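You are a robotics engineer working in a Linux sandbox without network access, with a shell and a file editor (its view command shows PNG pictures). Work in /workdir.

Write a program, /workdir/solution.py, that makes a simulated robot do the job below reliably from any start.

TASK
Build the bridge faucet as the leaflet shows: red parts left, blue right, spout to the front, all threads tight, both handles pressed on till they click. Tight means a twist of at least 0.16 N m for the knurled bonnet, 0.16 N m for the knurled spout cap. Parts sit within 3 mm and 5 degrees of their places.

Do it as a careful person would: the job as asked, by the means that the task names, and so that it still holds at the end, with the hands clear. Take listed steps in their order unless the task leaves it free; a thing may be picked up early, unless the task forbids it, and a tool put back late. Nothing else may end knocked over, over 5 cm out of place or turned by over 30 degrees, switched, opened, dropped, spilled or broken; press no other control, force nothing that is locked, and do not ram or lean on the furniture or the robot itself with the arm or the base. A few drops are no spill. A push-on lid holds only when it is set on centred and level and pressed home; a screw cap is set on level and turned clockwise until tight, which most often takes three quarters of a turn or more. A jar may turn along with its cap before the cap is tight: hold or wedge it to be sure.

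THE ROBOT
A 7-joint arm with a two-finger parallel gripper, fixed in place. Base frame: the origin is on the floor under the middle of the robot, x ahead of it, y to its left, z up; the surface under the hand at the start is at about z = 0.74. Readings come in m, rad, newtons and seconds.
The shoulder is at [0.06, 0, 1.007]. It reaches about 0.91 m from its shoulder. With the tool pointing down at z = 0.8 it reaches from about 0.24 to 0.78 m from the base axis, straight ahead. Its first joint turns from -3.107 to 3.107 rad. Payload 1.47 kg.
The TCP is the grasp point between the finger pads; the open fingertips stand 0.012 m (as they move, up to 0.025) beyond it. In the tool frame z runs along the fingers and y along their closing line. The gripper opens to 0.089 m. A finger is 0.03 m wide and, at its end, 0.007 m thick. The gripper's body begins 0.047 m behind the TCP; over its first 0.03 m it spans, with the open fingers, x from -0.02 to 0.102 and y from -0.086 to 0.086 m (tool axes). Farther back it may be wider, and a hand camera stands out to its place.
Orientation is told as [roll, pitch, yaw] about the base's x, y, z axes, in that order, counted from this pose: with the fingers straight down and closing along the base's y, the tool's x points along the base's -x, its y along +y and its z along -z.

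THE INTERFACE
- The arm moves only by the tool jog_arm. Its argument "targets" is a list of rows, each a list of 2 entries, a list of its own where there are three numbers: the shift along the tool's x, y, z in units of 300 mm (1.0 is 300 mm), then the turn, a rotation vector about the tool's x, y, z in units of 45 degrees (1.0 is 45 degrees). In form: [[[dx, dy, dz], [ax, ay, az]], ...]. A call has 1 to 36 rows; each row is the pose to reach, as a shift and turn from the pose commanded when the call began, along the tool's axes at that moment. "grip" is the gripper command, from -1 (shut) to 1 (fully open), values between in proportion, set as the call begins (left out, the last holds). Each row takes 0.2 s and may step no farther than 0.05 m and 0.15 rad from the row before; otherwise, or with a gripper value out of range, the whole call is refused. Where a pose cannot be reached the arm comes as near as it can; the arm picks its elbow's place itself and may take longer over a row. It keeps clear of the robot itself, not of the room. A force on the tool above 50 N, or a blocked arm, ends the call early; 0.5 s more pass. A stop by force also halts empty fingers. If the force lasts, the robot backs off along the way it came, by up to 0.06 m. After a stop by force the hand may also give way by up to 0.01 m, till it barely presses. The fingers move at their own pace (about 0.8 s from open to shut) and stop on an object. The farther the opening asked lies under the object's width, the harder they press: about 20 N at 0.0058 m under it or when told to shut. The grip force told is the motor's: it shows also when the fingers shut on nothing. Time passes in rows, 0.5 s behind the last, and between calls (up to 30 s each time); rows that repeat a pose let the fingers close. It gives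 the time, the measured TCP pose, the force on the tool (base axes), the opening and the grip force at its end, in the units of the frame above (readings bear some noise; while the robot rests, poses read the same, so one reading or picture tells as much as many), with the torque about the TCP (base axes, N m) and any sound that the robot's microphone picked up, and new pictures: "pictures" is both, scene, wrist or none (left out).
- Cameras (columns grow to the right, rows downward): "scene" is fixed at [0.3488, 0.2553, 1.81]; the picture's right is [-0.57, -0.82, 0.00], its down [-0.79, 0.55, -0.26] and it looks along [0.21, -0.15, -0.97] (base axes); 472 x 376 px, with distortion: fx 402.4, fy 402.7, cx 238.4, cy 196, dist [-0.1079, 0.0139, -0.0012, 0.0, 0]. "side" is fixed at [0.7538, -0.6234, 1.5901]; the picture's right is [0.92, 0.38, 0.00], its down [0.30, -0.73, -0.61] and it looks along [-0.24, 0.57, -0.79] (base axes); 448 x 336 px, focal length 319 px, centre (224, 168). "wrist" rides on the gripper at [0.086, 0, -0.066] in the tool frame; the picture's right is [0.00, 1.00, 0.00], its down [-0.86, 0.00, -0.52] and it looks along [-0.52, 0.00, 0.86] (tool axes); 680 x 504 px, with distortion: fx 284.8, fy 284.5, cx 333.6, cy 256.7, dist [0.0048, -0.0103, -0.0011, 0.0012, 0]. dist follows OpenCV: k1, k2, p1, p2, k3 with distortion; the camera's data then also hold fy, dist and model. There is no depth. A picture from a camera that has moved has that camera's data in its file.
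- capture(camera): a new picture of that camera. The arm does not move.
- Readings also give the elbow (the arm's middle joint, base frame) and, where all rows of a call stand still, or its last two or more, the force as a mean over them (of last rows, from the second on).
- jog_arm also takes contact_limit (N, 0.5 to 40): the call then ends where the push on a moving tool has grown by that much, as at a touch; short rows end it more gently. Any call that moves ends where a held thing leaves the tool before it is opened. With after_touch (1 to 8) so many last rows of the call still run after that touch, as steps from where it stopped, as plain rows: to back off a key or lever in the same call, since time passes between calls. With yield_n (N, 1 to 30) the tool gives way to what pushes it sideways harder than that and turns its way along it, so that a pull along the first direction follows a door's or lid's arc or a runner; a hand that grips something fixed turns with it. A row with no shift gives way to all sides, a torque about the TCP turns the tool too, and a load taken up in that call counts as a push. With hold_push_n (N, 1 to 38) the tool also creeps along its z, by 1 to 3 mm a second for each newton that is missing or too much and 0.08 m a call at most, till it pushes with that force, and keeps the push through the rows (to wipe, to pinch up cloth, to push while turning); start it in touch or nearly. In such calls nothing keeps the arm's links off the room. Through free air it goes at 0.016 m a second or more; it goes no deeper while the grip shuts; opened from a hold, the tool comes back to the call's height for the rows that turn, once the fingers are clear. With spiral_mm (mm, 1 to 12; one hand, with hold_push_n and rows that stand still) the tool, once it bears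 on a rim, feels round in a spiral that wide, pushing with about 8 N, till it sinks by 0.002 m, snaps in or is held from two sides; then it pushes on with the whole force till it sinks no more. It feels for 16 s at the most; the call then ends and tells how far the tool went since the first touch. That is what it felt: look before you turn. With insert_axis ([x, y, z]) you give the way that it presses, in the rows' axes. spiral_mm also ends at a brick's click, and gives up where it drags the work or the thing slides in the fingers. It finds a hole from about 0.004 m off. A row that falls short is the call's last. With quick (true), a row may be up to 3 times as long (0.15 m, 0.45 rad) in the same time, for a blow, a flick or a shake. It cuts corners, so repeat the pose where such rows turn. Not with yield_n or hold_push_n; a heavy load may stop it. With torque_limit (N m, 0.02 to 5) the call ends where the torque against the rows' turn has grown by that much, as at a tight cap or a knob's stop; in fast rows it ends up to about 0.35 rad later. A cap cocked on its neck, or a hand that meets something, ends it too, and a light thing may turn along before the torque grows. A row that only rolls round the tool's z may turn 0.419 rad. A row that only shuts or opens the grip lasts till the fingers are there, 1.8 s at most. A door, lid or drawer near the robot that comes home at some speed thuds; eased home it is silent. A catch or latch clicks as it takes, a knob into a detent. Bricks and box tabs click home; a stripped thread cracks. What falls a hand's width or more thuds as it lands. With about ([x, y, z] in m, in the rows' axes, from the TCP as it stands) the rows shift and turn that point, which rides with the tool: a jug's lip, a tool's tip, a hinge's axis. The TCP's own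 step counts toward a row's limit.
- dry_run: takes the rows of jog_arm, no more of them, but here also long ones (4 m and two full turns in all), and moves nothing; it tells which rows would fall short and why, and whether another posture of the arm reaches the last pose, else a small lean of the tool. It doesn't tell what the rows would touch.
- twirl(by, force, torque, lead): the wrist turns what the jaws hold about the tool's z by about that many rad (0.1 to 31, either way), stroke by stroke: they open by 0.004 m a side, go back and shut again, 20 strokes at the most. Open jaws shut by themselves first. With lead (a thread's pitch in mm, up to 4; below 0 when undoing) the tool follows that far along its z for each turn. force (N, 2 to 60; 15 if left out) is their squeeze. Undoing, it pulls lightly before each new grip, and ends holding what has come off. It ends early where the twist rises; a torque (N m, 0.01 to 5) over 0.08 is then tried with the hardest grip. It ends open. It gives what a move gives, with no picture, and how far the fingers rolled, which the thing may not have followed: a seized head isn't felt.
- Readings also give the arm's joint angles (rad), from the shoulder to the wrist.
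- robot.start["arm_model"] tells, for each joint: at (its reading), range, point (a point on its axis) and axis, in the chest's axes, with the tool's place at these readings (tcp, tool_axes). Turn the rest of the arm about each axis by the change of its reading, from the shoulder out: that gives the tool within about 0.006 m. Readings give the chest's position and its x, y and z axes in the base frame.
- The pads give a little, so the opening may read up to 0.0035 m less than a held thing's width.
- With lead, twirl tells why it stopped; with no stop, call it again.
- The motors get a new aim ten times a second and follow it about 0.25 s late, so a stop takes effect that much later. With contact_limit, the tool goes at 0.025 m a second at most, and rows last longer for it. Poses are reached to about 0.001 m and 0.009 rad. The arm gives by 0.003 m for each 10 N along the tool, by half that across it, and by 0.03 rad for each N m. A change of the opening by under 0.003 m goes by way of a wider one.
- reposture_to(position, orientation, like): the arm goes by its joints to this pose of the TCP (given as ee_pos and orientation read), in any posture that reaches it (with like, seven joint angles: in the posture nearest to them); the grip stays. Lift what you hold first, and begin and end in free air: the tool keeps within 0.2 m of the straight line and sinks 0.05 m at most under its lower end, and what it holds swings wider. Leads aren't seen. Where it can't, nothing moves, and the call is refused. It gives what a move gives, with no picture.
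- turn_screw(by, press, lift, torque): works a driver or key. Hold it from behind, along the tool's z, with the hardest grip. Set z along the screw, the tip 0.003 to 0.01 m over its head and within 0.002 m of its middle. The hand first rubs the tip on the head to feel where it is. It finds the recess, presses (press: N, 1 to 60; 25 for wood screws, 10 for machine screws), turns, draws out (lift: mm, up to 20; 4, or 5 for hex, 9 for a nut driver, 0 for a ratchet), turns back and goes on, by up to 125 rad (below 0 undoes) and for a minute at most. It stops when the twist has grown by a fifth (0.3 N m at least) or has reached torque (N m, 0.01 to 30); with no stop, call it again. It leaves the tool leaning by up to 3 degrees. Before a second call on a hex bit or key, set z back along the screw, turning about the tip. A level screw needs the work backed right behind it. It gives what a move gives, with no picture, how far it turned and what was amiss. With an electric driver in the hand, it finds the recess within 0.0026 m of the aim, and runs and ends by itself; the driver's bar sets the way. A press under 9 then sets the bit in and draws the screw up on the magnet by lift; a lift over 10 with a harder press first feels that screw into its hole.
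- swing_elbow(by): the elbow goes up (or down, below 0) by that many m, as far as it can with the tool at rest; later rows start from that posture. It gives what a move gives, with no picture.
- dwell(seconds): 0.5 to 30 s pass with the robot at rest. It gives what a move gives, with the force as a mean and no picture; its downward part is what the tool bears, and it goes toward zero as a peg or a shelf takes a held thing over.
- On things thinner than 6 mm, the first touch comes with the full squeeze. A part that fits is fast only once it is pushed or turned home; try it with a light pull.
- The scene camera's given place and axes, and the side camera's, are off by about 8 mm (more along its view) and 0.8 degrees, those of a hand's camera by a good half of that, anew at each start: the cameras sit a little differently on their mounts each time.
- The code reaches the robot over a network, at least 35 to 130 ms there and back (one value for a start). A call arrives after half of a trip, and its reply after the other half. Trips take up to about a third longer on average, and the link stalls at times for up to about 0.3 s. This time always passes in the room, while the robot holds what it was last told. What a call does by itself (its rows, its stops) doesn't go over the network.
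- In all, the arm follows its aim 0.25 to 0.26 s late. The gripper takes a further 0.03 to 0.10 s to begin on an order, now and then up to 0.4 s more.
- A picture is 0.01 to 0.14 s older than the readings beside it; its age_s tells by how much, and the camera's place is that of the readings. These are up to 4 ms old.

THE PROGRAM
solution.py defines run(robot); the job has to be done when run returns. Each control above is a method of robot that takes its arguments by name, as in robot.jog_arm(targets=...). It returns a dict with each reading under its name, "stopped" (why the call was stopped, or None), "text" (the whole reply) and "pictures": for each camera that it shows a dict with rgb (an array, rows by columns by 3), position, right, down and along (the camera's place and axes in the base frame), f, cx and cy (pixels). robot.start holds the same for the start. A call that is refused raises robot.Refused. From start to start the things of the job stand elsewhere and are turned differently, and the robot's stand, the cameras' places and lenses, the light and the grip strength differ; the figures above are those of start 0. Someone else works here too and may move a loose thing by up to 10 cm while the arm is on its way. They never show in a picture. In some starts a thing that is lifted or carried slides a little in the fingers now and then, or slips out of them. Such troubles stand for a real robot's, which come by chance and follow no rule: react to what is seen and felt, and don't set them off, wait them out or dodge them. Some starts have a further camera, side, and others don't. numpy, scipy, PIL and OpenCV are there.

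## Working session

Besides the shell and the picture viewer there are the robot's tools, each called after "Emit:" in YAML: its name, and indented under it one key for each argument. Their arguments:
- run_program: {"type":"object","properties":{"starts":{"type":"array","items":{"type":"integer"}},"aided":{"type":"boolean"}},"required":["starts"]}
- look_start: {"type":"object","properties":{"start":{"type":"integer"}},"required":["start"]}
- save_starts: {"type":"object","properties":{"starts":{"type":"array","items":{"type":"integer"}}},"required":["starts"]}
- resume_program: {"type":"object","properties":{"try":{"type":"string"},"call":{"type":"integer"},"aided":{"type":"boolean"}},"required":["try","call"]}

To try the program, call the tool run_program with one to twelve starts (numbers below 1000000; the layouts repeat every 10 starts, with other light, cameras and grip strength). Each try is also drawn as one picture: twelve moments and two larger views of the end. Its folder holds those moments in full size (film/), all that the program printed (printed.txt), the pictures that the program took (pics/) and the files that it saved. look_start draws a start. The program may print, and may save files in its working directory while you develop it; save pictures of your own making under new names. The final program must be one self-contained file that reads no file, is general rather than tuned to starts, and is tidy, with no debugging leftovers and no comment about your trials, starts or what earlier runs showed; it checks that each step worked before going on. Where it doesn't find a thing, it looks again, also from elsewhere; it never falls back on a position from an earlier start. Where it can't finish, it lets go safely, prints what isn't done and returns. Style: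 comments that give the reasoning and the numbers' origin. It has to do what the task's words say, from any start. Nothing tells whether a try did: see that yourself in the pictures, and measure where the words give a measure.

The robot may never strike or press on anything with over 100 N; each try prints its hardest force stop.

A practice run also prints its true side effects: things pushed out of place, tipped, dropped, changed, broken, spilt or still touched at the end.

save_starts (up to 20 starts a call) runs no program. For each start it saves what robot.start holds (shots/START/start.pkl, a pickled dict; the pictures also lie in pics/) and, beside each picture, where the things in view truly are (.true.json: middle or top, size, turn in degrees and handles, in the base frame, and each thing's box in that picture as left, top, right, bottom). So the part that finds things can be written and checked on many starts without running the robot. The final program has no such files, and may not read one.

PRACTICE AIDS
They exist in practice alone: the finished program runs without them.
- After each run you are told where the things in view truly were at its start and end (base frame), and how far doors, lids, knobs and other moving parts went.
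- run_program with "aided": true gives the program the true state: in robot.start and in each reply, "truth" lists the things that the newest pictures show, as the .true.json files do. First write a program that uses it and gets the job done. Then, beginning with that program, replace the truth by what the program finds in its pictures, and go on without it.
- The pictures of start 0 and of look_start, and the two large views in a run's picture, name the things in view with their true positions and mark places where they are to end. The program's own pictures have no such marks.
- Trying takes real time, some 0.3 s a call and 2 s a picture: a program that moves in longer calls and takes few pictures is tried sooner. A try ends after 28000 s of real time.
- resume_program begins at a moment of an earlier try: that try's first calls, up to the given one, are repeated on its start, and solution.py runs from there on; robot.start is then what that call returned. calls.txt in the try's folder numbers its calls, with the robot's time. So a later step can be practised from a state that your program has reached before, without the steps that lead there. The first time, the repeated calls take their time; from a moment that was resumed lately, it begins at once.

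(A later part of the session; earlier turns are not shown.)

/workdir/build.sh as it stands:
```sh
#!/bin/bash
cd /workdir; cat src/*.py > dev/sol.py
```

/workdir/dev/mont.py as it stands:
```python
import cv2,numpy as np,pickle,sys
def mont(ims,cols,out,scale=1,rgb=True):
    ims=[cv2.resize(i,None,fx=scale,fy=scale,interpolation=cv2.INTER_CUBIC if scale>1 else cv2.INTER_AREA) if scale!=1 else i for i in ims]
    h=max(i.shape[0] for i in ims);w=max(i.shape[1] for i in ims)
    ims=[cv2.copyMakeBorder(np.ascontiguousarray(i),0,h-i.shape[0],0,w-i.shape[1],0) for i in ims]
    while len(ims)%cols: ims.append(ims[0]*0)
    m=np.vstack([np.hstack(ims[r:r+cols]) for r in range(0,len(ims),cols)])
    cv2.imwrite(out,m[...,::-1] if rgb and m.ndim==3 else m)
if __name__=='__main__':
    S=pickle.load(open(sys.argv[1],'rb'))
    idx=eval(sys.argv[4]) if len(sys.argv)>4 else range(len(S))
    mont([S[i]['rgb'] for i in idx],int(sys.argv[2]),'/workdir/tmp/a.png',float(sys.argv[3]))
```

```bash
cd /workdir && cat src/5_*.py
```

```text
# ---------------------------------------------------------------- planning

BALL = unit(np.array([way for way in itertools.product((-2, -1, 0, 1, 2), repeat=3) if max(map(abs, way)) == 2]))
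NOTHING = np.zeros((0, 3))


@dataclass
class Access:
    """A way down to a working pose."""
    joints: np.ndarray          # the posture at its top, in free air
    path: list                  # tool poses from there down


class Planner:
    """Finds poses and ways that keep the hand, its load and the arm over the height map."""

    def __init__(self, scene, chain, part=None):
        self.scene, self.chain, self.part = scene, chain, part
        self.heights = scene.heights(part)
        self.tight, self.roomy = (cv2.dilate(self.heights, FINE.disc(margin * MM)) for margin in (2, 8))
        # For fast moves, and a little more for their ends, which are reached only to a millimetre or two.
        self.wide = cv2.dilate(self.roomy, FINE.disc(6 * MM)) + np.float32(14 * MM)
        self.wider = cv2.dilate(self.wide, FINE.disc(8 * MM)) + np.float32(8 * MM)

    @staticmethod
    def clearance(heights, points):
        return (points[:, 2] - heights[FINE.index(points)]).min()

    def hand_fits(self, pose, hold, heights):
        """The fingertips may come within 1 mm; each 20 mm up the hand keeps 1 mm more off."""
        for width in (hold.width, hold.opening):
            hand = hand_points(width)
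            spare = MM + (fingertip(width) - hand[:, 2:]) / 20
            if self.clearance(heights, place(pose, hand) - spare * Z) < 0:
                return False
        return True

    def air(self, joints, points):
        """Clearance for a fast move of these points on the tool, and of forearm and wrist (55 mm balls)."""
        tool, pivots, _ = self.chain.forward(joints)
        spine = np.vstack([np.linspace(pivots[3], pivots[5], 6), place(tool, [-0.25 * Z, -0.21 * Z])])
        links = (spine[:, None] + 0.05 * BALL).reshape(-1, 3)
        return self.clearance(self.wide, np.vstack([links, place(tool, points)]))

    def route(self, start, goal, points):
        """Postures between which the joints can go straight: the direct way, or the lowest over things."""
        def above(joints, height):
            pose = self.chain.forward(joints)[0]
            for ease in np.linspace(0, 1, 8):       # high up the reach is shorter
                way = Z * max(0, height - pose[2, 3]) - 0.1 * ease * outward(pose[:3, 3])
                raised = self.chain.follow(lean_out(shift(way) @ pose, 0.6 * ease), joints)
                if raised is not None:
                    return raised
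            return joints

        def routes():
            yield [goal]
            for height in self.scene.table + np.array([0.15, 0.22, 0.29, 0.36, 0.43]):
                up, down = above(start, height), above(goal, height)
                yield from ([up, goal], [down, goal], [up, down, goal])
            yield [up, self.chain.solve(HOME), down, goal]

        for route in routes():
            if all(self.air(joints, points) > 0 for a, b in zip([start] + route, route)
                   for joints in np.linspace(a, b, int(abs(b - a).max() / 0.03) + 2)):
                return route
        raise Trouble("no free way for the arm")

    def viewpoints(self, target, distance, count, mount):
        """Postures that see the target from well different sides, unhidden if that can be."""
        options = []
        for roll, lean, farther in itertools.product(np.arange(-2.8, 2.9, 0.4), (0, 0.25, 0.5, -0.3), (0, 0.05, 0.1, 0.17)):
            pose = pointing_down(target, lean, roll)
            eye = pose @ mount
            ray = eye[:3, :3] @ unit(np.array([0, -0.15, 1]))       # a little ahead of the fingertips
            pose = shift(target - ray * (distance + farther) - eye[:3, 3]) @ pose
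            if self.clearance(self.wider, place(pose, hand_points(WIDE_OPEN))) > 0.01:
                hidden = self.clearance(self.heights, target - ray * np.arange(0.03, distance, 0.004)[:, None]) < 0
                options.append((0.1 * abs(roll) + abs(lean) + 6 * farther + 1.5 * hidden, ray, pose))
        chosen = []
        while options and len(chosen) < count:
            options.sort(key=lambda option: -option[0] - sum(4 * ramp(option[1] @ ray, 0.65, 1) for ray, _ in chosen))
            _, ray, pose = options.pop()
            joints = self.chain.solve(pose)
            if joints is not None and self.air(joints, NOTHING) > 0:
                chosen.append((ray, joints))
        return sorted((joints for _, joints in chosen), key=lambda joints: joints[6])

    def access(self, pose, hold, grip, straight):
        """The way down to the part, or with it, whose last stretch is plumb; None if there is none."""
        if not self.hand_fits(pose, hold, self.tight):
            return None
        joints = self.chain.solve(pose)
        if joints is None or self.air(joints, NOTHING) < 0:
            return None
        hand, load = place(pose, hand_points(hold.opening)), place(pose @ inv(grip), self.part.shape.points)
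        rise = max(straight + 8 * MM, load[:, 2].max() + 22 * MM - hand[:, 2].min())
        plumb = shift(Z * straight) @ pose
        joints = self.chain.follow(plumb, joints)
        if joints is None:
            return None
        for lean in (0, 0.1, 0.2, 0.3):
            top = lean_out(shift(Z * (rise + 0.05 * lean)) @ pose, lean)
            top[2, 3] -= min(0, self.clearance(self.wider, place(top @ inv(pose), np.vstack([hand, load]))))
            posture = self.chain.follow(top, joints)
            if (posture is not None and self.air(posture, NOTHING) > 5 * MM
                    and all(self.hand_fits(step, hold, self.tight) for step in line(plumb, top, 0.02))):
                return Access(posture, [top, plumb, pose])
        return None

    @staticmethod
    def awkwardness(pose):
        """Least with the fingers down or leaning away, and the last joint in mid-range."""
        away = outward(pose[:3, 3])
        return (tilt_of(-pose) / (40 * DEG)) ** 2 - 0.3 * pose[:3, 2] @ away - 0.2 * pose[:3, 0] @ away

    def first_access(self, poses, hold, grip, straight):
        poses = sorted(poses, key=lambda pose: self.awkwardness(pose) - 0.5 * self.hand_fits(pose, hold, self.roomy))
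        return next(filter(None, (self.access(pose, hold, grip, straight) for pose in poses)), None)

    def to_seat(self, hold, grip):
        part = self.part
        seat = self.scene.seat_of(part, part.seat.rest)
        if not hold.for_fitting or tilt_of(-grip) > 95 * DEG:
            return None
        return self.first_access([seat @ spin @ grip for spin in part.shape.spins], hold, grip,
                                 part.seat.top + 5 * MM - part.seat.rest)

    @cached_property
    def free_spots(self):
        return list(self.scene.free_spots(self.part))

    def to_table(self, hold, grip, tilt):
        """A way to lay the part down, tilted about the closing line so that the hand leans least."""
        tilted = min((turn(grip[:3, 1] * sign * tilt) for sign in (1, -1)), key=lambda pose: (pose @ grip)[2, 2])
        if tilt_of(-tilted @ grip) > 72 * DEG:
            return None
        for spot in self.free_spots:
            poses = [self.scene.lay(self.part.shape, turn(Z * heading * DEG) @ tilted, spot) @ grip
                     for heading in range(0, 360, 45)]
            access = self.first_access(poses, hold, grip, 0.02)
            if access:
                return access
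        return None

    def grips(self):
        """Every grip in which the hand touches the part with its pads alone, and its demerit."""
        for hold in self.part.shape.holds:
            boxes = np.array(finger_boxes(hold.width + 3 * MM) + PALM + CAMERA_BOXES)
            for slant, edge, depth in itertools.product(range(-150, 151, 10), (0, -9 * MM, 9 * MM), hold.depths):
                grip = hold.grip(slant * DEG, edge, depth)
                points = place(shift(-3 * MM * Z) @ inv(grip), self.part.shape.points)[:, None]
                if not ((points > boxes.min(1)) & (points < boxes.max(1))).all(2).any():
                    yield hold, grip, (slant / 40) ** 2 + abs(slant) / 60 + 60 * abs(edge) + 0.6 * hold.depths.index(depth)

    def pick(self, shuffle):
        """The best hold, grip and access from which the part can go straight to its seat, else to
        the table in a better pose; and in that case its tilt there."""
        part, options = self.part, []
        pose = part.pose
        if not part.shape.period:       # so that one of the spins has a level closing line
            level = np.cross(Z, pose[:3, 2] + 0.001 * outward(part.middle))
            pose = pose @ turn(Z * (heading_of(level @ pose[:3, :3]) - np.pi / 2))
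        for hold, grip, demerit in self.grips():
            for tool in (pose @ spin @ grip for spin in part.shape.spins):
                if tilt_of(-tool) < 70 * DEG and abs(tool[2, 1]) < 0.55 and self.hand_fits(tool, hold, self.tight):
                    cost = (demerit + self.awkwardness(tool) + abs(tool[2, 1]) + shuffle()
                            - 0.8 * self.hand_fits(tool, hold, self.roomy))
                    options.append((cost, hold, grip, tool))
        options.sort(key=lambda option: option[0])
        # It may stand on a 34 mm peg or in a 14 mm holder.
        straight = 0.04 if part.shape in (SPOUT, COLLAR) else 0.02
        if part.fitted:
            straight = max(0.02, self.scene.table + part.seat.top + 8 * MM - pose[2, 3])
        reach = lru_cache(None)(lambda index: self.access(options[index][3], *options[index][1:3], straight))
        tilts = [tilt * DEG for tilt in part.shape.lay_downs if tilt == 0 or tilt * DEG < tilt_of(pose) - 0.2]
        for tilt in [None, *tilts, tilt_of(pose)]:
            onward = {}
            for index, (_, hold, grip, _) in enumerate(options):
                if onward.get(id(grip), True) and reach(index):
                    onward[id(grip)] = self.to_seat(hold, grip) if tilt is None else self.to_table(hold, grip, tilt)
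                    if onward[id(grip)]:
                        return hold, grip, reach(index), tilt
        raise Trouble("no way to grip it")

    def strokes(self):
        """The access to the start of the longest free clockwise stroke, up to 165 degrees, and its angle."""
        part, hold, step = self.part, self.part.shape.holds[0], 15 * DEG
        seat = self.scene.seat_of(part, part.seat.rest - part.seat.thread)
        best = (0, None)
        for slant in np.array([0, 10, -10, 20, -20, 30, -30]) * DEG:
            grip = hold.grip(slant)
            starts = sorted((seat @ spin @ grip for spin in part.shape.spins),
                            key=lambda pose: self.awkwardness(turn(-Z * np.pi / 2, seat[:3, 3]) @ pose))
            for start in starts:
                access = self.access(start, hold, grip, 0.02)
                joints, count = access and access.joints, 0
                while joints is not None and count < 12:
                    pose = turn(-Z * step * count, seat[:3, 3]) @ start
                    before, joints = joints, self.chain.follow(pose, joints)
                    if (joints is None or count and abs(joints - before)[:3].max() > 0.1
                            or not self.hand_fits(pose, hold, self.tight) or self.air(joints, NOTHING) < 0):
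                        break
                    best = max(best, (step * count, access), key=lambda pair: pair[0])
                    count += 1
            if best[0] > 40 * DEG:
                return best[::-1]
        raise Trouble("no room to turn it")
```

```bash
cd /workdir && cat src/6_*.py
```

```text
# ---------------------------------------------------------------- the job

HOME = pointing_down(np.array([0.33, 0, 1.15]))
# Bearing, distance and height from the base, and lean: six overlapping views of the table,
# from well above the tallest thing on it.
SURVEY = [pointing_down(np.array([SHOULDER[0] + far * np.cos(bearing), far * np.sin(bearing), height]), lean)
          for bearing, far, height, lean in ((0, 0.42, 1.1, 0.5), (-0.65, 0.48, 1.08, 0.5), (-0.35, 0.66, 1.06, 0.35),
                                             (0, 0.66, 1.06, 0.35), (0.35, 0.66, 1.06, 0.35), (0.65, 0.48, 1.08, 0.5))]
MATCH = 0.6                     # a true outline scores 0.7 and more, a chance one about 0.35
TWIST = 0.22                    # N m: the 0.16 asked for, and three times the sensor's noise
# Where a part catches on a rim it is tried again in rings, spaced by about the fits' play.
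PECKS = [radius * MM * np.array([np.sin(angle), -np.cos(angle), 0]) for radius, count in ((0, 2), (0.8, 5), (1.6, 8))
         for angle in 2.4 * np.arange(count)]


def parts_list():
    """The parts in the leaflet's order, with the heights of their seats as measured on the faucet."""
    def seat(top, entry, rest, push, thread=0):
        return Seat(top * MM, entry * MM, rest * MM, push, thread * MM)

    sides = (("left", "red", -0.1), ("right", "blue", 0.1))
    return [*(Part(f"{colour} cartridge", CARTRIDGE, colour, x, seat(118, 118, 97, 4)) for _, colour, x in sides),
            *(Part(f"{side} bonnet", BONNET, "brass", x, seat(171, 141, 112, 4, 4.5)) for side, _, x in sides),
            Part("collar", COLLAR, "white", 0, seat(178, 166, 112, 3)),
            Part("spout", SPOUT, "brass", 0, seat(178, 166, 126, 2.5)),
            Part("spout cap", CAP, "brass", 0, seat(178, 178, 171, 6, 3.8)),
            *(Part(f"{colour} handle", HANDLE, colour, x, seat(171, 171, 153, 6)) for _, colour, x in sides)]


@dataclass
class Load:
    """What the fingers hold."""
    part: Part
    hold: Hold
    grip: np.ndarray            # the tool's pose in the part's frame


class Builder:
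    def __init__(self, robot):
        self.arm, self.scene, self.load = Arm(robot), Scene(parts_list()), None

    # ---- moving

    def planner(self, but=None):
        return Planner(self.scene, self.arm.chain, but)

    def check(self, stopped):
        if self.load and self.arm.width < 4 * MM:
            raise Trouble("it slipped out of the fingers")
        if stopped:
            raise Trouble(f"a move ended early: {stopped}")

    def travel(self, joints):
        arm, load = self.arm, self.load
        points = hand_points(round(arm.width, 3))
        if load:
            points = np.vstack([points, place(inv(load.grip), load.part.shape.points)])
        for posture in self.planner(load and load.part).route(arm.joints, joints, points):
            self.check(arm.carry(posture) if load else arm.repose(posture))

    def views_from(self, postures):
        views = []
        for joints in postures:
            self.travel(joints)
            views.append(self.arm.look())
        return views

    # ---- looking

    def survey(self):
        self.arm.open_to(WIDE_OPEN)
        return self.views_from(self.arm.chain.solve(pose) for pose in SURVEY)

    def close_views(self, point, distance=0.2, count=3):
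        self.arm.open_to(WIDE_OPEN)
        return self.views_from(self.planner().viewpoints(point, distance, count, self.arm.mount))

    def learn_scene(self):
        arm, scene, body = self.arm, self.scene, self.scene.body
        views = self.survey()
        arm.camera.wood = np.median(chroma(views[0].rgb[:300]), (0, 1))     # mostly bare table
        arm.calibrate(views)
        close = self.close_views(place(scene.find_body(views)[1], BODY.middle), 0.3, 4)
        heights = arm.calibrate(views + close)[:, 2]
        scene.table = np.median(heights[abs(heights - scene.table) < 8 * MM])
        fitter = Fitter(body, close)
        score, pose = fitter.best([scene.find_body(views)[1]], UPRIGHT)
        if score < MATCH:
            raise Trouble("the faucet body was not found")
        pose[2, 3] = scene.table
        body.pose = pose
        scene.map_ground(views)
        # Large and plain things first, so that what they explain can't mislead the rest.
        for part in sorted(scene.parts, key=lambda part: (SPOUT, HANDLE, CARTRIDGE, BONNET, CAP, COLLAR).index(part.shape)):
            part.pose = next((pose for score, pose in scene.candidates(part, views) if score > MATCH), None)
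        scene.map_pegs(views)

    def confirm(self, part, pose):
        """Looks closely at a loose part where it should be. Gives the views if it isn't there."""
        spot = place(pose, part.shape.middle)
        part.pose = pose
        views = self.close_views(spot, 0.26 if part.shape is SPOUT else 0.2)
        guesses = [pose] if part.shape is SPOUT else [pose, *self.scene.ways_to_lie(part.shape, spot)]
        score, pose = self.scene.fit_loose(part, views, guesses)
        part.pose = pose if score > MATCH else None
        return views

    def locate(self, part):
        """Looks where the part was last seen, then round about, then all over the table."""
        nearby = self.confirm(part, part.pose) if part.pose is not None else []
        for look in (lambda: nearby, self.survey):
            if part.pose is None and (views := look()):
                for score, pose in self.scene.candidates(part, views)[:3]:
                    if part.pose is None and score > 0.8 * MATCH:
                        self.confirm(part, pose)
        if part.pose is None:
            raise Trouble("it is nowhere to be seen")

    def inspect(self, part):
        """Looks at a part on the faucet; gives how high over its rest it is."""
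        scene, seat = self.scene, part.seat
        views = self.close_views(part.middle, 0.26 if part.shape is SPOUT else 0.2)
        guesses = [part.pose] + [scene.seat_of(part, height) for height in np.arange(seat.rest, seat.top + 5 * MM, 5 * MM)]
        score, part.pose = Fitter(part, views, scene.known(part)).best(guesses, (1, 1, 1, 0.1, 0.1, 1))
        off = (inv(scene.seat_of(part, seat.rest)) @ part.pose)[:3, 3]
        if score < MATCH or norm(off[:2]) > 15 * MM:
            part.fitted = False
            raise Trouble("it is not on the faucet")
        return off[2]

    def measure_grip(self):
        """Finds the load in the fingers: it can slide between the pads and pivot about their line."""
        arm, load = self.arm, self.load
        view = arm.look()
        self.check(None)
        expected = arm.pose @ inv(load.grip)
        score, pose = Fitter(load.part, [view], held=True).in_hand(expected)
        points = load.part.shape.points
        if norm(view.project(place(pose, points)) - view.project(place(expected, points)), axis=1).max() > (1 if load.part.shape is SPOUT else 3):
            load.grip = inv(pose) @ arm.pose

    @property
    def height(self):
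        """Of the load's underside over the table."""
        return (self.arm.pose @ inv(self.load.grip))[2, 3] - self.scene.table

    # ---- handling

    def fetch(self, part, shuffle):
        """Picks the part up; gives the tilt at which to lay it down first, if it must be."""
        arm = self.arm
        hold, grip, access, tilt = self.planner(part).pick(shuffle)
        top, plumb, pose = access.path
        arm.open_to(hold.opening)
        self.travel(access.joints)
        fitter = Fitter(part, [arm.look()], self.scene.known(part))
        if fitter.score(fitter.refine(part.pose, (3, 2, 2), RESTING)) < 0.4:
            raise Trouble("it is no longer there")
        self.check(arm.feel([plumb, shift(2 * MM * Z) @ pose]))
        arm.steer(np.zeros(3), pose[:3, 3], 0.5 * MM)
        arm.open_to(0)
        if abs(arm.width - hold.width) > 4 * MM:
            raise Trouble("the fingers missed it")
        lying = pose @ inv(grip)
        miss = inv(pose) @ arm.pose     # the pads take out what lies along their closing line
        self.load = Load(part, hold, grip @ shift(miss[:3, 3] * (1, 0, 1)) @ turn(rotvec_of(miss) * Y))
        if tilt_of(lying) < 5 * DEG:        # it sags on its peg, and would bind there
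            upright = turn(np.cross(lying[:3, 2], Z), place(lying, 17 * MM * Z))
            pose, plumb = upright @ pose, plumb @ inv(pose) @ upright @ pose
        self.check(arm.feel([shift(MM * Z) @ pose, plumb, top], 12))
        return tilt

    def lay_down(self, tilt):
        arm, load = self.arm, self.load
        self.measure_grip()
        access = self.planner(load.part).to_table(load.hold, load.grip, tilt)
        if not access:
            raise Trouble("no place to lay it down")
        top, plumb, pose = access.path
        self.travel(access.joints)
        self.check(arm.feel([plumb]))
        arm.feel([shift(-3 * MM * Z) @ pose], 3, 2 * MM)
        self.let_go([plumb, top])

    def let_go(self, way_up):
        arm, load, self.load = self.arm, self.load, None
        load.part.pose = arm.pose @ inv(load.grip)
        arm.open_to(load.hold.opening)
        self.check(arm.feel(way_up))

    def aim(self, height):
        """The tool's pose that has the load upright on its seat's axis, turned as little as can be."""
        part, grip = self.load.part, self.load.grip
        seat = self.scene.seat_of(part, height)
        spin = spin_of(inv(seat) @ self.arm.pose @ inv(grip))
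        if part.shape.period:
            spin -= wrap(spin, part.shape.period)
        return seat @ turn(Z * spin) @ grip

    def put_on(self):
        arm, load = self.arm, self.load
        part, seat = load.part, load.part.seat
        self.measure_grip()
        access = self.planner(part).to_seat(load.hold, load.grip)
        if not access:
            raise Trouble("its seat can't be reached in this grip")
        self.travel(access.joints)
        self.measure_grip()
        self.check(arm.feel([self.aim(seat.top + 5 * MM)]))
        arm.heard = ""
        for count, peck in enumerate(PECKS):
            self.lower(self.scene.body.pose[:3, :3] @ peck)
            if self.height < seat.rest + MM or count > 1 and self.height < (seat.rest + seat.entry) / 2:
                break
            arm.feel([shift(4 * MM * Z) @ arm.pose], 12)
            self.measure_grip()
        else:
            raise Trouble("it keeps catching on the way to its seat")
        part.fitted = True
        self.let_go(access.path[1::-1])

    def lower(self, peck):
        """Lowers the load along its seat's axis, aimed so far aside, for as long as it gets on."""
        arm, part = self.arm, self.load.part
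        seat = part.seat
        if self.height > seat.entry:
            pose = shift(peck) @ self.aim(seat.entry + 2 * MM)
            if arm.feel([shift(2 * MM * Z) @ pose], seat.push, 2 * MM):
                return
            foot = inv(self.load.grip)[:3, 3]
            arm.steer(foot, place(pose, foot), 0.3 * MM)
        before = np.inf
        while seat.rest + MM < self.height < before - MM:
            before = self.height
            aside = peck if before > seat.entry else peck / 3
            arm.feel([shift(aside) @ self.aim(max(before - 8 * MM, seat.rest - 2 * MM))], seat.push, MM)
            if part.shape is SPOUT:     # it pivots in the fingers at a push too light to feel
                self.measure_grip()
            if self.height > seat.entry - 2 * MM:
                return

    def press(self, part):
        """Presses a handle on with the shut fingertips, harder each time, till it clicks."""
        arm, planner, tips = self.arm, self.planner(part), Hold((0, 0, 30), 0, (2,))
        seat = self.scene.seat_of(part, part.seat.rest)
        for slant in (0, 15, 30):
            grip = tips.grip(slant * DEG)
            if access := planner.first_access([seat @ spin @ grip for spin in HANDLE.spins], tips, grip, 0.025):
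                break
        else:
            raise Trouble("no way to press it")
        arm.open_to(0)
        self.travel(access.joints)
        self.check(arm.feel(access.path[1:2]))
        for push in (8, 15, 25):
            if "snap" not in arm.heard:
                arm.feel([shift(-8 * MM * Z) @ access.path[-1]], push, MM)
                arm.feel(access.path[1:2], 40)
        arm.feel(access.path[:1])
        if "snap" not in arm.heard:
            raise Trouble("it did not click")

    def screw(self, part):
        arm, hold = self.arm, part.shape.holds[0]
        access, angle = self.planner(part).strokes()
        top, plumb, start = access.path
        axis = self.scene.seat_of(part, 0)[:3, 3]
        pitch = part.seat.thread / (6 * np.pi)      # per radian
        arm.open_to(hold.opening)
        self.travel(access.joints)
        self.check(arm.feel([plumb]))
        turned, tight = 0, False
        while not tight and turned < 10 * np.pi:
            pose = shift(Z * max(0, part.seat.thread - pitch * turned)) @ start
            self.check(arm.feel([pose]))
            arm.steer(np.zeros(3), pose[:3, 3], 0.6 * MM)
            arm.open_to(0)
            if abs(arm.width - hold.width) > 4 * MM:
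                raise Trouble("the fingers missed it")
            pose = arm.pose
            stopped = arm.jog([shift(-Z * 1.5 * pitch * a) @ turn(-Z * a, axis) @ pose
                               for a in np.linspace(0, angle, int(angle / 0.1) + 2)[1:]], torque_limit=TWIST)
            done = abs(spin_of(arm.pose @ inv(pose)))
            turned += done
            tight = bool(stopped)
            if tight:
                for _ in range(10):
                    arm.jog([turn(-Z * 0.015, axis) @ arm.pose])
                    if arm.reading["wrist_torque"][2] > 0.28:
                        break
                arm.jog([arm.pose])
            arm.open_to(hold.opening)
            self.check(arm.jog([turn(-Z * a, axis) @ pose for a in np.linspace(done, 0, int(done / 0.13) + 2)[1:]]))
        self.check(arm.feel([plumb, top]))
        if not tight or self.inspect(part) > 2 * MM - part.seat.thread:
            raise Trouble("it did not screw down")

    def recover(self):
        arm, load = self.arm, self.load
        if load and arm.width < 4 * MM:
            self.load = None
            load.part.pose = self.scene.lay(load.part.shape, np.eye(4), arm.pose[:3, 3])
            load.part.fitted = False
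        if not self.load:
            arm.open_to(arm.width + 12 * MM)
        points = hand_points(round(arm.width, 3))
        rise = -self.planner().air(arm.joints, points)
        if rise > 0:
            arm.feel([shift(Z * (rise + 5 * MM)) @ arm.pose], 15)
        if self.load:
            self.lay_down(0)

    def install(self, part, attempt):
        random = np.random.default_rng(attempt)
        for _ in range(5):
            if not part.fitted:
                self.locate(part)
            elif self.inspect(part) < 2 * MM:
                break
            tilt = self.fetch(part, lambda: 0.3 * attempt * random.random())
            part.fitted = False
            if tilt is None:
                self.put_on()
            else:
                self.lay_down(tilt)
        else:
            raise Trouble("it does not get onto its seat")
        if part.seat.thread:
            self.screw(part)
        if part.shape is HANDLE and "snap" not in self.arm.heard:
            self.press(part)

    def build(self):
        self.learn_scene()
        for part in self.scene.parts:
            for attempt in range(3):
                try:
                    if attempt:
                        self.recover()
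                    self.install(part, attempt)
                    break
                except Trouble as trouble:
                    print(f"{part.name}: {trouble}")
            else:
                print("Not done:", part.name)
                return
        self.travel(self.arm.chain.solve(HOME))


def run(robot):
    Builder(robot).build()
```

```bash
cd /workdir; cat dev/hooks.py; cat dev/ed.py dev/rv.py dev/o.py; cat tmp/st.py
```

```text
# ================= dev hooks (not part of the final program)
import pickle as _pk, time as _time, traceback as _tb, os as _os
np.set_printoptions(suppress=True, linewidth=250, precision=3)
_LOG = open('log.txt', 'w'); _S = SimpleNamespace(n=0, pic=0, truth=[], b=None, t0=_time.time(), ov=0)
def _log(*a): print(*a, file=_LOG, flush=True)
def _mm(v): return (np.asarray(v) * 1e3).round(1)
_TN = {'red cartridge': 'red cartridge', 'blue cartridge': 'blue cartridge', 'left bonnet': 'knurled bonnet', 'right bonnet': 'knurled bonnet', 'collar': 'porcelain collar', 'spout': 'swan neck spout', 'spout cap': 'knurled spout cap', 'red handle': 'hot handle', 'blue handle': 'cold handle', 'faucet body': 'faucet body on its granite slab'}
def _err(part, pose):
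    P = np.vstack([part.shape.points, SLAB]) if part.shape is BODY else part.shape.points
    c = place(pose, (P.min(0) + P.max(0)) / 2); T = [t for t in _S.truth if t['name'] == _TN[part.name]]
    o = f'at {_mm(pose[:3,3]-[0,0,.74])} tilt {tilt_of(pose)/DEG:.1f}'
    if not T: return o
    t = min(T, key=lambda t: norm(c - t['centre']))
    return o + f" TRUTH d{_mm(c-t['centre'])} tilt {t['tilt']}" + (f" dyaw {wrap(heading_of(pose[:,0])-t['yaw']*DEG,part.shape.period)/DEG:.1f}" if part.shape.period else '')
def _draw(v, shape, pose, size=260):
    P, n, o = outline(shape, pose, v)
    if len(P) < 3: return np.zeros((size, size, 3), np.uint8)
    u = v.project(P); c = (u.min(0) + u.max(0)) / 2; k = size / (np.ptp(u, axis=0).max() * 1.5 + 10)
    M = np.array([[k, 0, size / 2 - k * c[0]], [0, k, size / 2 - k * c[1]]]); im = cv2.warpAffine(v.rgb, M, (size, size), flags=cv2.INTER_CUBIC)
    for q in u * k + M[:, 2]: cv2.circle(im, tuple((q * 16).astype(int).tolist()), 12, (0, 255, 0), -1, cv2.LINE_AA, 4)
    return im
def _wrap(cls, name):
    def deco(f):
        old = getattr(cls, name); setattr(cls, name, lambda self, *a, **k: f(old, self, *a, **k))
    return deco
@_wrap(Arm, 'call')
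def _(old, s, control, **k):
    r = old(s, control, **k); l = s.reading; _S.n += 1
    if l.get('pictures') and 'truth' in l: _S.truth = l['truth']
    _log(f"    #{_S.n} {l['time_s']} {control[:4]}{len(k.get('targets',''))}", {a: (round(b, 2) if isinstance(b, float) else b) for a, b in k.items() if a not in ('targets', 'position', 'orientation', 'like')} or '', _mm(s.pose[:3, 3] - [0, 0, .74]), 'F', l.get('mean force', l['wrist_force']), l['wrist_torque'], 'w', l['width'], l['gripper_force'], 'q357', s.joints[2::2].round(2), ('STOP ' + r[:60]) if r else '', ('HEARD ' + str(l['heard'])) if l.get('heard') else '')
    return r
@_wrap(Arm, 'look')
def _(old, s):
    v = old(s); _S.pic += 1; v.n = _S.pic; _os.makedirs('v', exist_ok=True)
    p = dict(s.reading['pictures']['wrist']); p['rgb'] = cv2.imencode('.png', p['rgb'])[1]
    _pk.dump((p, v.camera.error, v.camera.wood, v.tool, v.width, _S.truth), open(f'v/{v.n}.pkl', 'wb')); return v
@_wrap(Arm, 'steer')
def _(old, s, point, target, *a, **k):
    n = _S.n; r = old(s, point, target, *a, **k); _log('  steer', _S.n - n, _mm(place(s.pose, point) - target)); return r
def _overlay(part, views, pose, tag):
    _os.makedirs('ov', exist_ok=True)
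    if views: cv2.imwrite(f'ov/{_S.pic:03d}_{tag}.jpg', np.hstack([_draw(v, part.shape, pose) for v in views[:4]])[..., ::-1])
@_wrap(Fitter, '__init__')
def _(old, s, part, *a, **k): old(s, part, *a, **k); s.part = part
def _seatinfo(s, pose):
    b = _S.b.scene
    if b.body.pose is not None and s.part.seat:
        rel = inv(b.seat_of(s.part, 0)) @ pose
        if norm(rel[:2, 3]) < .03: return f' seat {_mm(rel[:3,3])}' + (f' spin {wrap(spin_of(rel),s.shape.period)/DEG:.1f}' if s.shape.period else '')
    return ''
@_wrap(Fitter, 'best')
def _(old, s, guesses, *a, **k):
    guesses = list(guesses); sc, pose = old(s, guesses, *a, **k)
    if not s.loose:
        _log(f"  fixed {s.part.name} v{[v.n for v in s.views]} {sc:.2f}", _err(s.part, pose) + _seatinfo(s, pose)); _overlay(s.part, s.views, pose, 'fixed')
        _pk.dump((s.part.name, False, [v.n for v in s.views], guesses, pose, _S.b.scene.body.pose), open('fits.pkl', 'ab'))
    return sc, pose
@_wrap(Fitter, 'in_hand')
def _(old, s, e, *a):
    r = old(s, e, *a); sc, pose = r if isinstance(r, tuple) else (0, r); R = s.views[0].tool[:3, :3]
    _log(f"  held v{s.views[0].n} {sc:.2f}", _err(s.part, pose).split('] ', 1)[1], f'moved {_mm((pose[:3,3]-e[:3,3])@R)} {(rotvec_of(pose@inv(e))@R/DEG)[1]:.1f}' + _seatinfo(s, pose)); _overlay(s.part, s.views, pose, 'held')
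    _pk.dump((s.part.name, True, [v.n for v in s.views], [e], pose, _S.b.scene.body.pose), open('fits.pkl', 'ab'))
    return r
@_wrap(Scene, 'fit_loose')
def _(old, s, part, views, guesses):
    sc, pose = old(s, part, views, guesses); _log(f'  loose {part.name} v{[v.n for v in views]} {sc:.2f}', _err(part, pose))
    if _S.pic > 10: _overlay(part, views, pose, 'loose')
    return sc, pose
@_wrap(Planner, 'pick')
def _(old, s, *a):
    hold, grip, acc, tilt = r = old(s, *a)
    _log(f'  pick hold {s.part.shape.holds.index(hold)} slant {tilt_of(-grip)/DEG:.0f} grip {_mm(grip[:3,3])} tooltilt {tilt_of(-acc.path[-1])/DEG:.0f} then', tilt if tilt is None else round(tilt / DEG)); return r
def _trace(name):
    @_wrap(Builder, name)
    def _(old, s, *a, **k):
        _S.b = s; _log(f'{name.upper()} #{_S.n} real {_time.time()-_S.t0:.0f}', *[x.name for x in a if isinstance(x, Part)])
        if name in ('install', 'recover'):
            _os.makedirs('state', exist_ok=True); sc = s.scene
            _pk.dump(dict(arm={k: getattr(s.arm, k) for k in ('offset', 'mount')}, cam=(s.arm.camera.error, s.arm.camera.wood), table=sc.table, maps=[cv2.imencode('.png', (m * 20000).clip(0, 65535).round().astype(np.uint16))[1] for m in (sc.ground, sc.furniture)], parts=[{k: v for k, v in vars(p).items() if k not in ('shape', 'seat')} for p in [sc.body] + sc.parts]), open(f'state/{_S.n}.pkl', 'wb'))
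        try: return old(s, *a, **k)
        except Trouble as t:
            if not hasattr(t, 'told'): t.told = 1; _log('TROUBLE', t)
            raise
        except Exception: _log('CRASH', _tb.format_exc()); raise
for _n in ('learn_scene', 'install', 'locate', 'inspect', 'fetch', 'lay_down', 'put_on', 'screw', 'recover', 'press', 'swivel', 'survey', 'find_body'):
    if hasattr(Builder, _n): _trace(_n)
import glob
def sub(a,b):
    hits=[f for f in sorted(glob.glob('/workdir/src/*.py')) if a in open(f).read()]
    assert len(hits)==1 and open(hits[0]).read().count(a)==1,(hits,a)
    s=open(hits[0]).read(); open(hits[0],'w').write(s.replace(a,b))
def between(a,z,b):
    "replace from a up to (not including) z"
    hits=[f for f in sorted(glob.glob('/workdir/src/*.py')) if a in open(f).read()]
    assert len(hits)==1,(hits,a)
    s=open(hits[0]).read(); assert s.count(a)==1,a; i=s.index(a); j=s.index(z,i+1) if z else len(s); open(hits[0],'w').write(s[:i]+b+s[j:])
from data import *
def view(run,n):
    p,e,w,tool,width,truth=pickle.load(open(f'/workdir/runs/{run}/v/{n}.pkl','rb'));p['rgb']=cv2.imdecode(p['rgb'],1)
    v=View(p,Camera(e,w),tool,width);v.truth=truth;v.n=n;return v
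def fits(run):
    f=open(f'/workdir/runs/{run}/fits.pkl','rb')
    while True:
        try: yield pickle.load(f)
        except EOFError: return
def part(name): return next(p for p in parts_list() if p.name==name)
TN = {'red cartridge': 'red cartridge', 'blue cartridge': 'blue cartridge', 'left bonnet': 'knurled bonnet', 'right bonnet': 'knurled bonnet', 'collar': 'porcelain collar', 'spout': 'swan neck spout', 'spout cap': 'knurled spout cap', 'red handle': 'hot handle', 'blue handle': 'cold handle', 'faucet body': 'faucet body on its granite slab'}
def state(run,n):
    d=pickle.load(open(f'/workdir/runs/{run}/state/{n}.pkl','rb'));s=Scene(parts_list());s.table=d['table']
    s.ground,s.furniture=[cv2.imdecode(m,-1).astype(np.float32)/20000 for m in d['maps']]
    for p,v in zip([s.body]+s.parts,d['parts']): vars(p).update(v)
    return s,d
def chain(st=1): return Chain(pickle.load(open(f'/workdir/shots/{st}/start.pkl','rb')))
def mm(v): return (np.asarray(v)*1e3).round(1)
import sys,glob,cv2,numpy as np
# o.py RUN n,n,n  -> montage of overlays
fs=[]
for a in sys.argv[1:]:
    r,ns=a.split(':')
    for n in ns.split(','): fs+=sorted(glob.glob(f'/workdir/runs/{r}/ov/{int(n):03d}_*'))
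tiles=[t for f in fs for im in [cv2.imread(f)] for t in np.split(im,im.shape[1]//im.shape[0],1)]
c=min(6,len(tiles));tiles+=[tiles[0]*0]*(-len(tiles)%c)
cv2.imwrite('/workdir/tmp/m.png',np.vstack([np.hstack(tiles[i:i+c]) for i in range(0,len(tiles),c)]))
import sys,glob; sys.path.insert(0,'/workdir/dev')
from rv import *
import collections
cv2.setNumThreads(1)
TIL={id(CARTRIDGE):[90],id(BONNET):[0,90,148],id(COLLAR):[0],id(CAP):[0,114],id(HANDLE):[0,50,180],id(SPOUT):[93,-93]}
def case(seed):
    r=np.random.default_rng(seed);st=seed%10;run=f'017_start{st}';s,d=state(run,min(int(g.split('/')[-1][:-4]) for g in glob.glob(f'/workdir/runs/{run}/state/*')));k=r.integers(9)
    for p in s.parts[:k]: p.pose=s.seat_of(p,p.seat.rest);p.fitted=True
    p=s.parts[k];a=p.middle;b=s.seat_of(p,0)[:3,3];H=s.heights(p);tilt=r.choice(TIL[id(p.shape)])
    while True:
        spot=a+(b-a)*r.random()+r.normal(size=3)*.05;pose=s.lay(p.shape,turn(Z*r.random()*7)@turn(Y*tilt*DEG)@turn(Z*(45*DEG if p.shape is HANDLE else 0)),spot);P=place(pose,p.shape.points)
        if Planner.clearance(H,P)>-1e-4 and np.ptp(s.ground[FINE.index(P)])<.001: break
    p.pose=pose;return s,p,tilt,chain(st),d
if __name__=='__main__':
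  res=collections.defaultdict(list);T=[]
  for seed in range(int(sys.argv[1]),int(sys.argv[2])):
    s,p,tilt,ch,d=case(seed);t0=time.time()
    try:
        pl=Planner(s,ch,p);hold,grip,acc,t=pl.pick(lambda:0);o='S' if t is None else f't{t/DEG:.0f}'
        Planner(s,ch).route(ch.solve(HOME),acc.joints,hand_points(round(hold.opening,3)))
        a2=pl.to_seat(hold,grip) if t is None else pl.to_table(hold,grip,t);pl.route(acc.joints,a2.joints,np.vstack([hand_points(hold.width),place(inv(grip),p.shape.points)]))
    except Trouble as e: o=f'FAIL{seed}'+('r' if 'free' in str(e) else '')
    res[p.name.split()[-1],int(tilt)].append(o);T.append(time.time()-t0)
  for k in sorted(res): print(k,dict(collections.Counter(res[k])))
  print('time',np.mean(T),max(T))
```

```bash
cd /workdir && ls runs | tail -12; ls runs/017_start3; ls start0/pics; cat tmp/tt.sh; cat tmp/p.py; cat dev/data.py; nproc; free -g; df -h /workdir | tail -1
```

```text
016_start3
016_start6
017_start0
017_start1
017_start2
017_start3
017_start4
017_start5
017_start6
017_start7
017_start8
017_start9
calls.txt
film
film.png
fits.pkl
log.txt
ov
pics
printed.txt
solution.py
state
v
000_scene.json
000_scene.png
000_side.json
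000_side.png
000_wrist.json
000_wrist.png
cd /workdir; ./build.sh; rm -f tmp/bad_*; (python3 tmp/t.py 10 1 2 3 4 5 > tmp/o1 2>&1 & python3 tmp/t.py 6 7 8 9 11 15 > tmp/o2 2>&1; wait); cat tmp/o1 tmp/o2
python3 -c "
import sys,glob;sys.path.insert(0,'dev')
from mont import *
fs=sorted(glob.glob('tmp/bad_*'))[:16];print([f[8:-4] for f in fs]);mont([cv2.imread(f) for f in fs],4,'tmp/m.png',1,False)"
import sys; sys.path.insert(0,'/workdir/dev')
from data import *
cv2.setNumThreads(1)
def mkscene(st):
    s,_=pickle.load(open(f'/workdir/tmp/scene{st}.pkl','rb'));P=parts_list()
    for p,i in zip(P,[3,4,5,6,8,0,7,1,2]): p.pose=s.parts[i].pose
    s.parts=P;s.body.shape=BODY;return s
def desc(a): return f'tilt {tilt_of(-a.path[-1])/DEG:.0f} rise {(a.path[0][2,3]-a.path[-1][2,3])*1e3:.0f} q7 {a.joints[6]:.1f} q5 {a.joints[4]:.1f}'
if __name__=='__main__':
  for st in map(int,sys.argv[1:]):
    s=mkscene(st);ch=Chain(pickle.load(open(f'/workdir/shots/{st}/start.pkl','rb')));q=ch.solve(HOME);print('start',st)
    for p in s.parts:
        t0=time.time();o=f'  {p.name:15s}'
        try:
            pl=Planner(s,ch,p);vs=pl.viewpoints(p.middle,.2,3,MOUNT);o+=f' views {len(vs)} r'
            for v in vs: o+=str(len(pl.route(q,v,hand_points(WIDE_OPEN))));q=v
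            hold,grip,acc,tilt=pl.pick(lambda:0);o+=f' | hold {p.shape.holds.index(hold)} slant {tilt_of(-grip)/DEG:.0f} {desc(acc)}'
            o+=' r'+str(len(pl.route(q,acc.joints,hand_points(WIDE_OPEN))))
            a2=pl.to_seat(hold,grip) if tilt is None else pl.to_table(hold,grip,tilt);o+=(' | seat ' if tilt is None else f' | TABLE {tilt/DEG:.0f} ')+desc(a2)
            o+=' r'+str(len(pl.route(acc.joints,a2.joints,np.vstack([hand_points(hold.width),place(inv(grip),p.shape.points)]))));q=a2.joints
            p.pose=s.seat_of(p,p.seat.rest);p.fitted=True
            if p.seat.thread: a,ang=Planner(s,ch,p).strokes();o+=f' | stroke {ang/DEG:.0f} '+desc(a)
        except Trouble as e: o+=f' TROUBLE {e}';p.pose=s.seat_of(p,p.seat.rest);p.fitted=True
        print(o,f'{time.time()-t0:.0f}s')
import sys,pickle,time,os; sys.path.insert(0,'/workdir/dev')
os.environ['OMP_NUM_THREADS']='1';os.environ['OPENBLAS_NUM_THREADS']='1'
from sol import *
from mont import mont
np.set_printoptions(suppress=True,linewidth=200)
MOUNT=shift([.0863,0,-.066]);MOUNT[:3,:3]=np.array([[0,1,0],[-.856,0,-.517],[-.517,0,.856]]).T
STARTS=[10,1,2,3,4,5,6,7,8,9,11,15]
def loadv(st):
    path=f'/workdir/runs/006_start{st}/shots.pkl';S=pickle.load(open(path,'rb'));x=np.load(path+'.cal.npy')
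    cam=Camera(shift(x[:3])@turn(x[3:]),np.median(chroma(S[0]['rgb'][:300]).reshape(-1,2),0))
    V=[View(s,cam,None,s['width']) for s in S]
    for v in V: v.tool=v.told@inv(MOUNT)
    T={}
    for v,s in zip(V,S):
        v.tag=s['tag']
        for t in s['truth']: T[(t['name'],round(t['centre'][0],2),round(t['centre'][1],1))]=t
    return V,list(T.values())
def mkparts(): return [Part('faucet body on its granite slab',BODY,'brass'),Part('swan neck spout',SPOUT,'brass'),Part('hot handle',HANDLE,'red'),Part('cold handle',HANDLE,'blue'),Part('red cartridge',CARTRIDGE,'red'),Part('blue cartridge',CARTRIDGE,'blue'),Part('knurled bonnet',BONNET,'brass'),Part('knurled bonnet',BONNET,'brass'),Part('knurled spout cap',CAP,'brass'),Part('porcelain collar',COLLAR,'white')]
def boxmid(shape,pose):
    P=np.vstack([shape.points,SLAB]) if shape is BODY else shape.points
    return place(pose,(P.min(0)+P.max(0))/2)
def err(part,pose,T):
    c=boxmid(part.shape,pose);t=min((t for t in T if t['name']==part.name),key=lambda t:norm(c-t['centre']))
    return ((c-t['centre'])*1e3).round(1),round(tilt_of(pose)/DEG-t['tilt'],1),round(wrap(heading_of(pose[:,0])-t['yaw']*DEG,part.shape.period)/DEG,1) if part.shape.period else 0
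def draw(v,shape,pose,size=300):
    P,n,o=outline(shape,pose,v);u=v.project(P);c=(u.min(0)+u.max(0))/2;k=size/(np.ptp(u,axis=0).max()*1.3+10)
    M=np.array([[k,0,size/2-k*c[0]],[0,k,size/2-k*c[1]]]);im=cv2.warpAffine(v.rgb,M,(size,size),flags=cv2.INTER_CUBIC)
    for q in u*k+M[:,2]: cv2.circle(im,tuple((q*16).astype(int)),14,(0,255,0),-1,cv2.LINE_AA,4)
    return im
2
               total        used        free      shared  buff/cache   available
Mem:               3           0           3           0           0           3
Swap:              0           0           0
/dev/vda        252G  3.7G   78G   5% /
```

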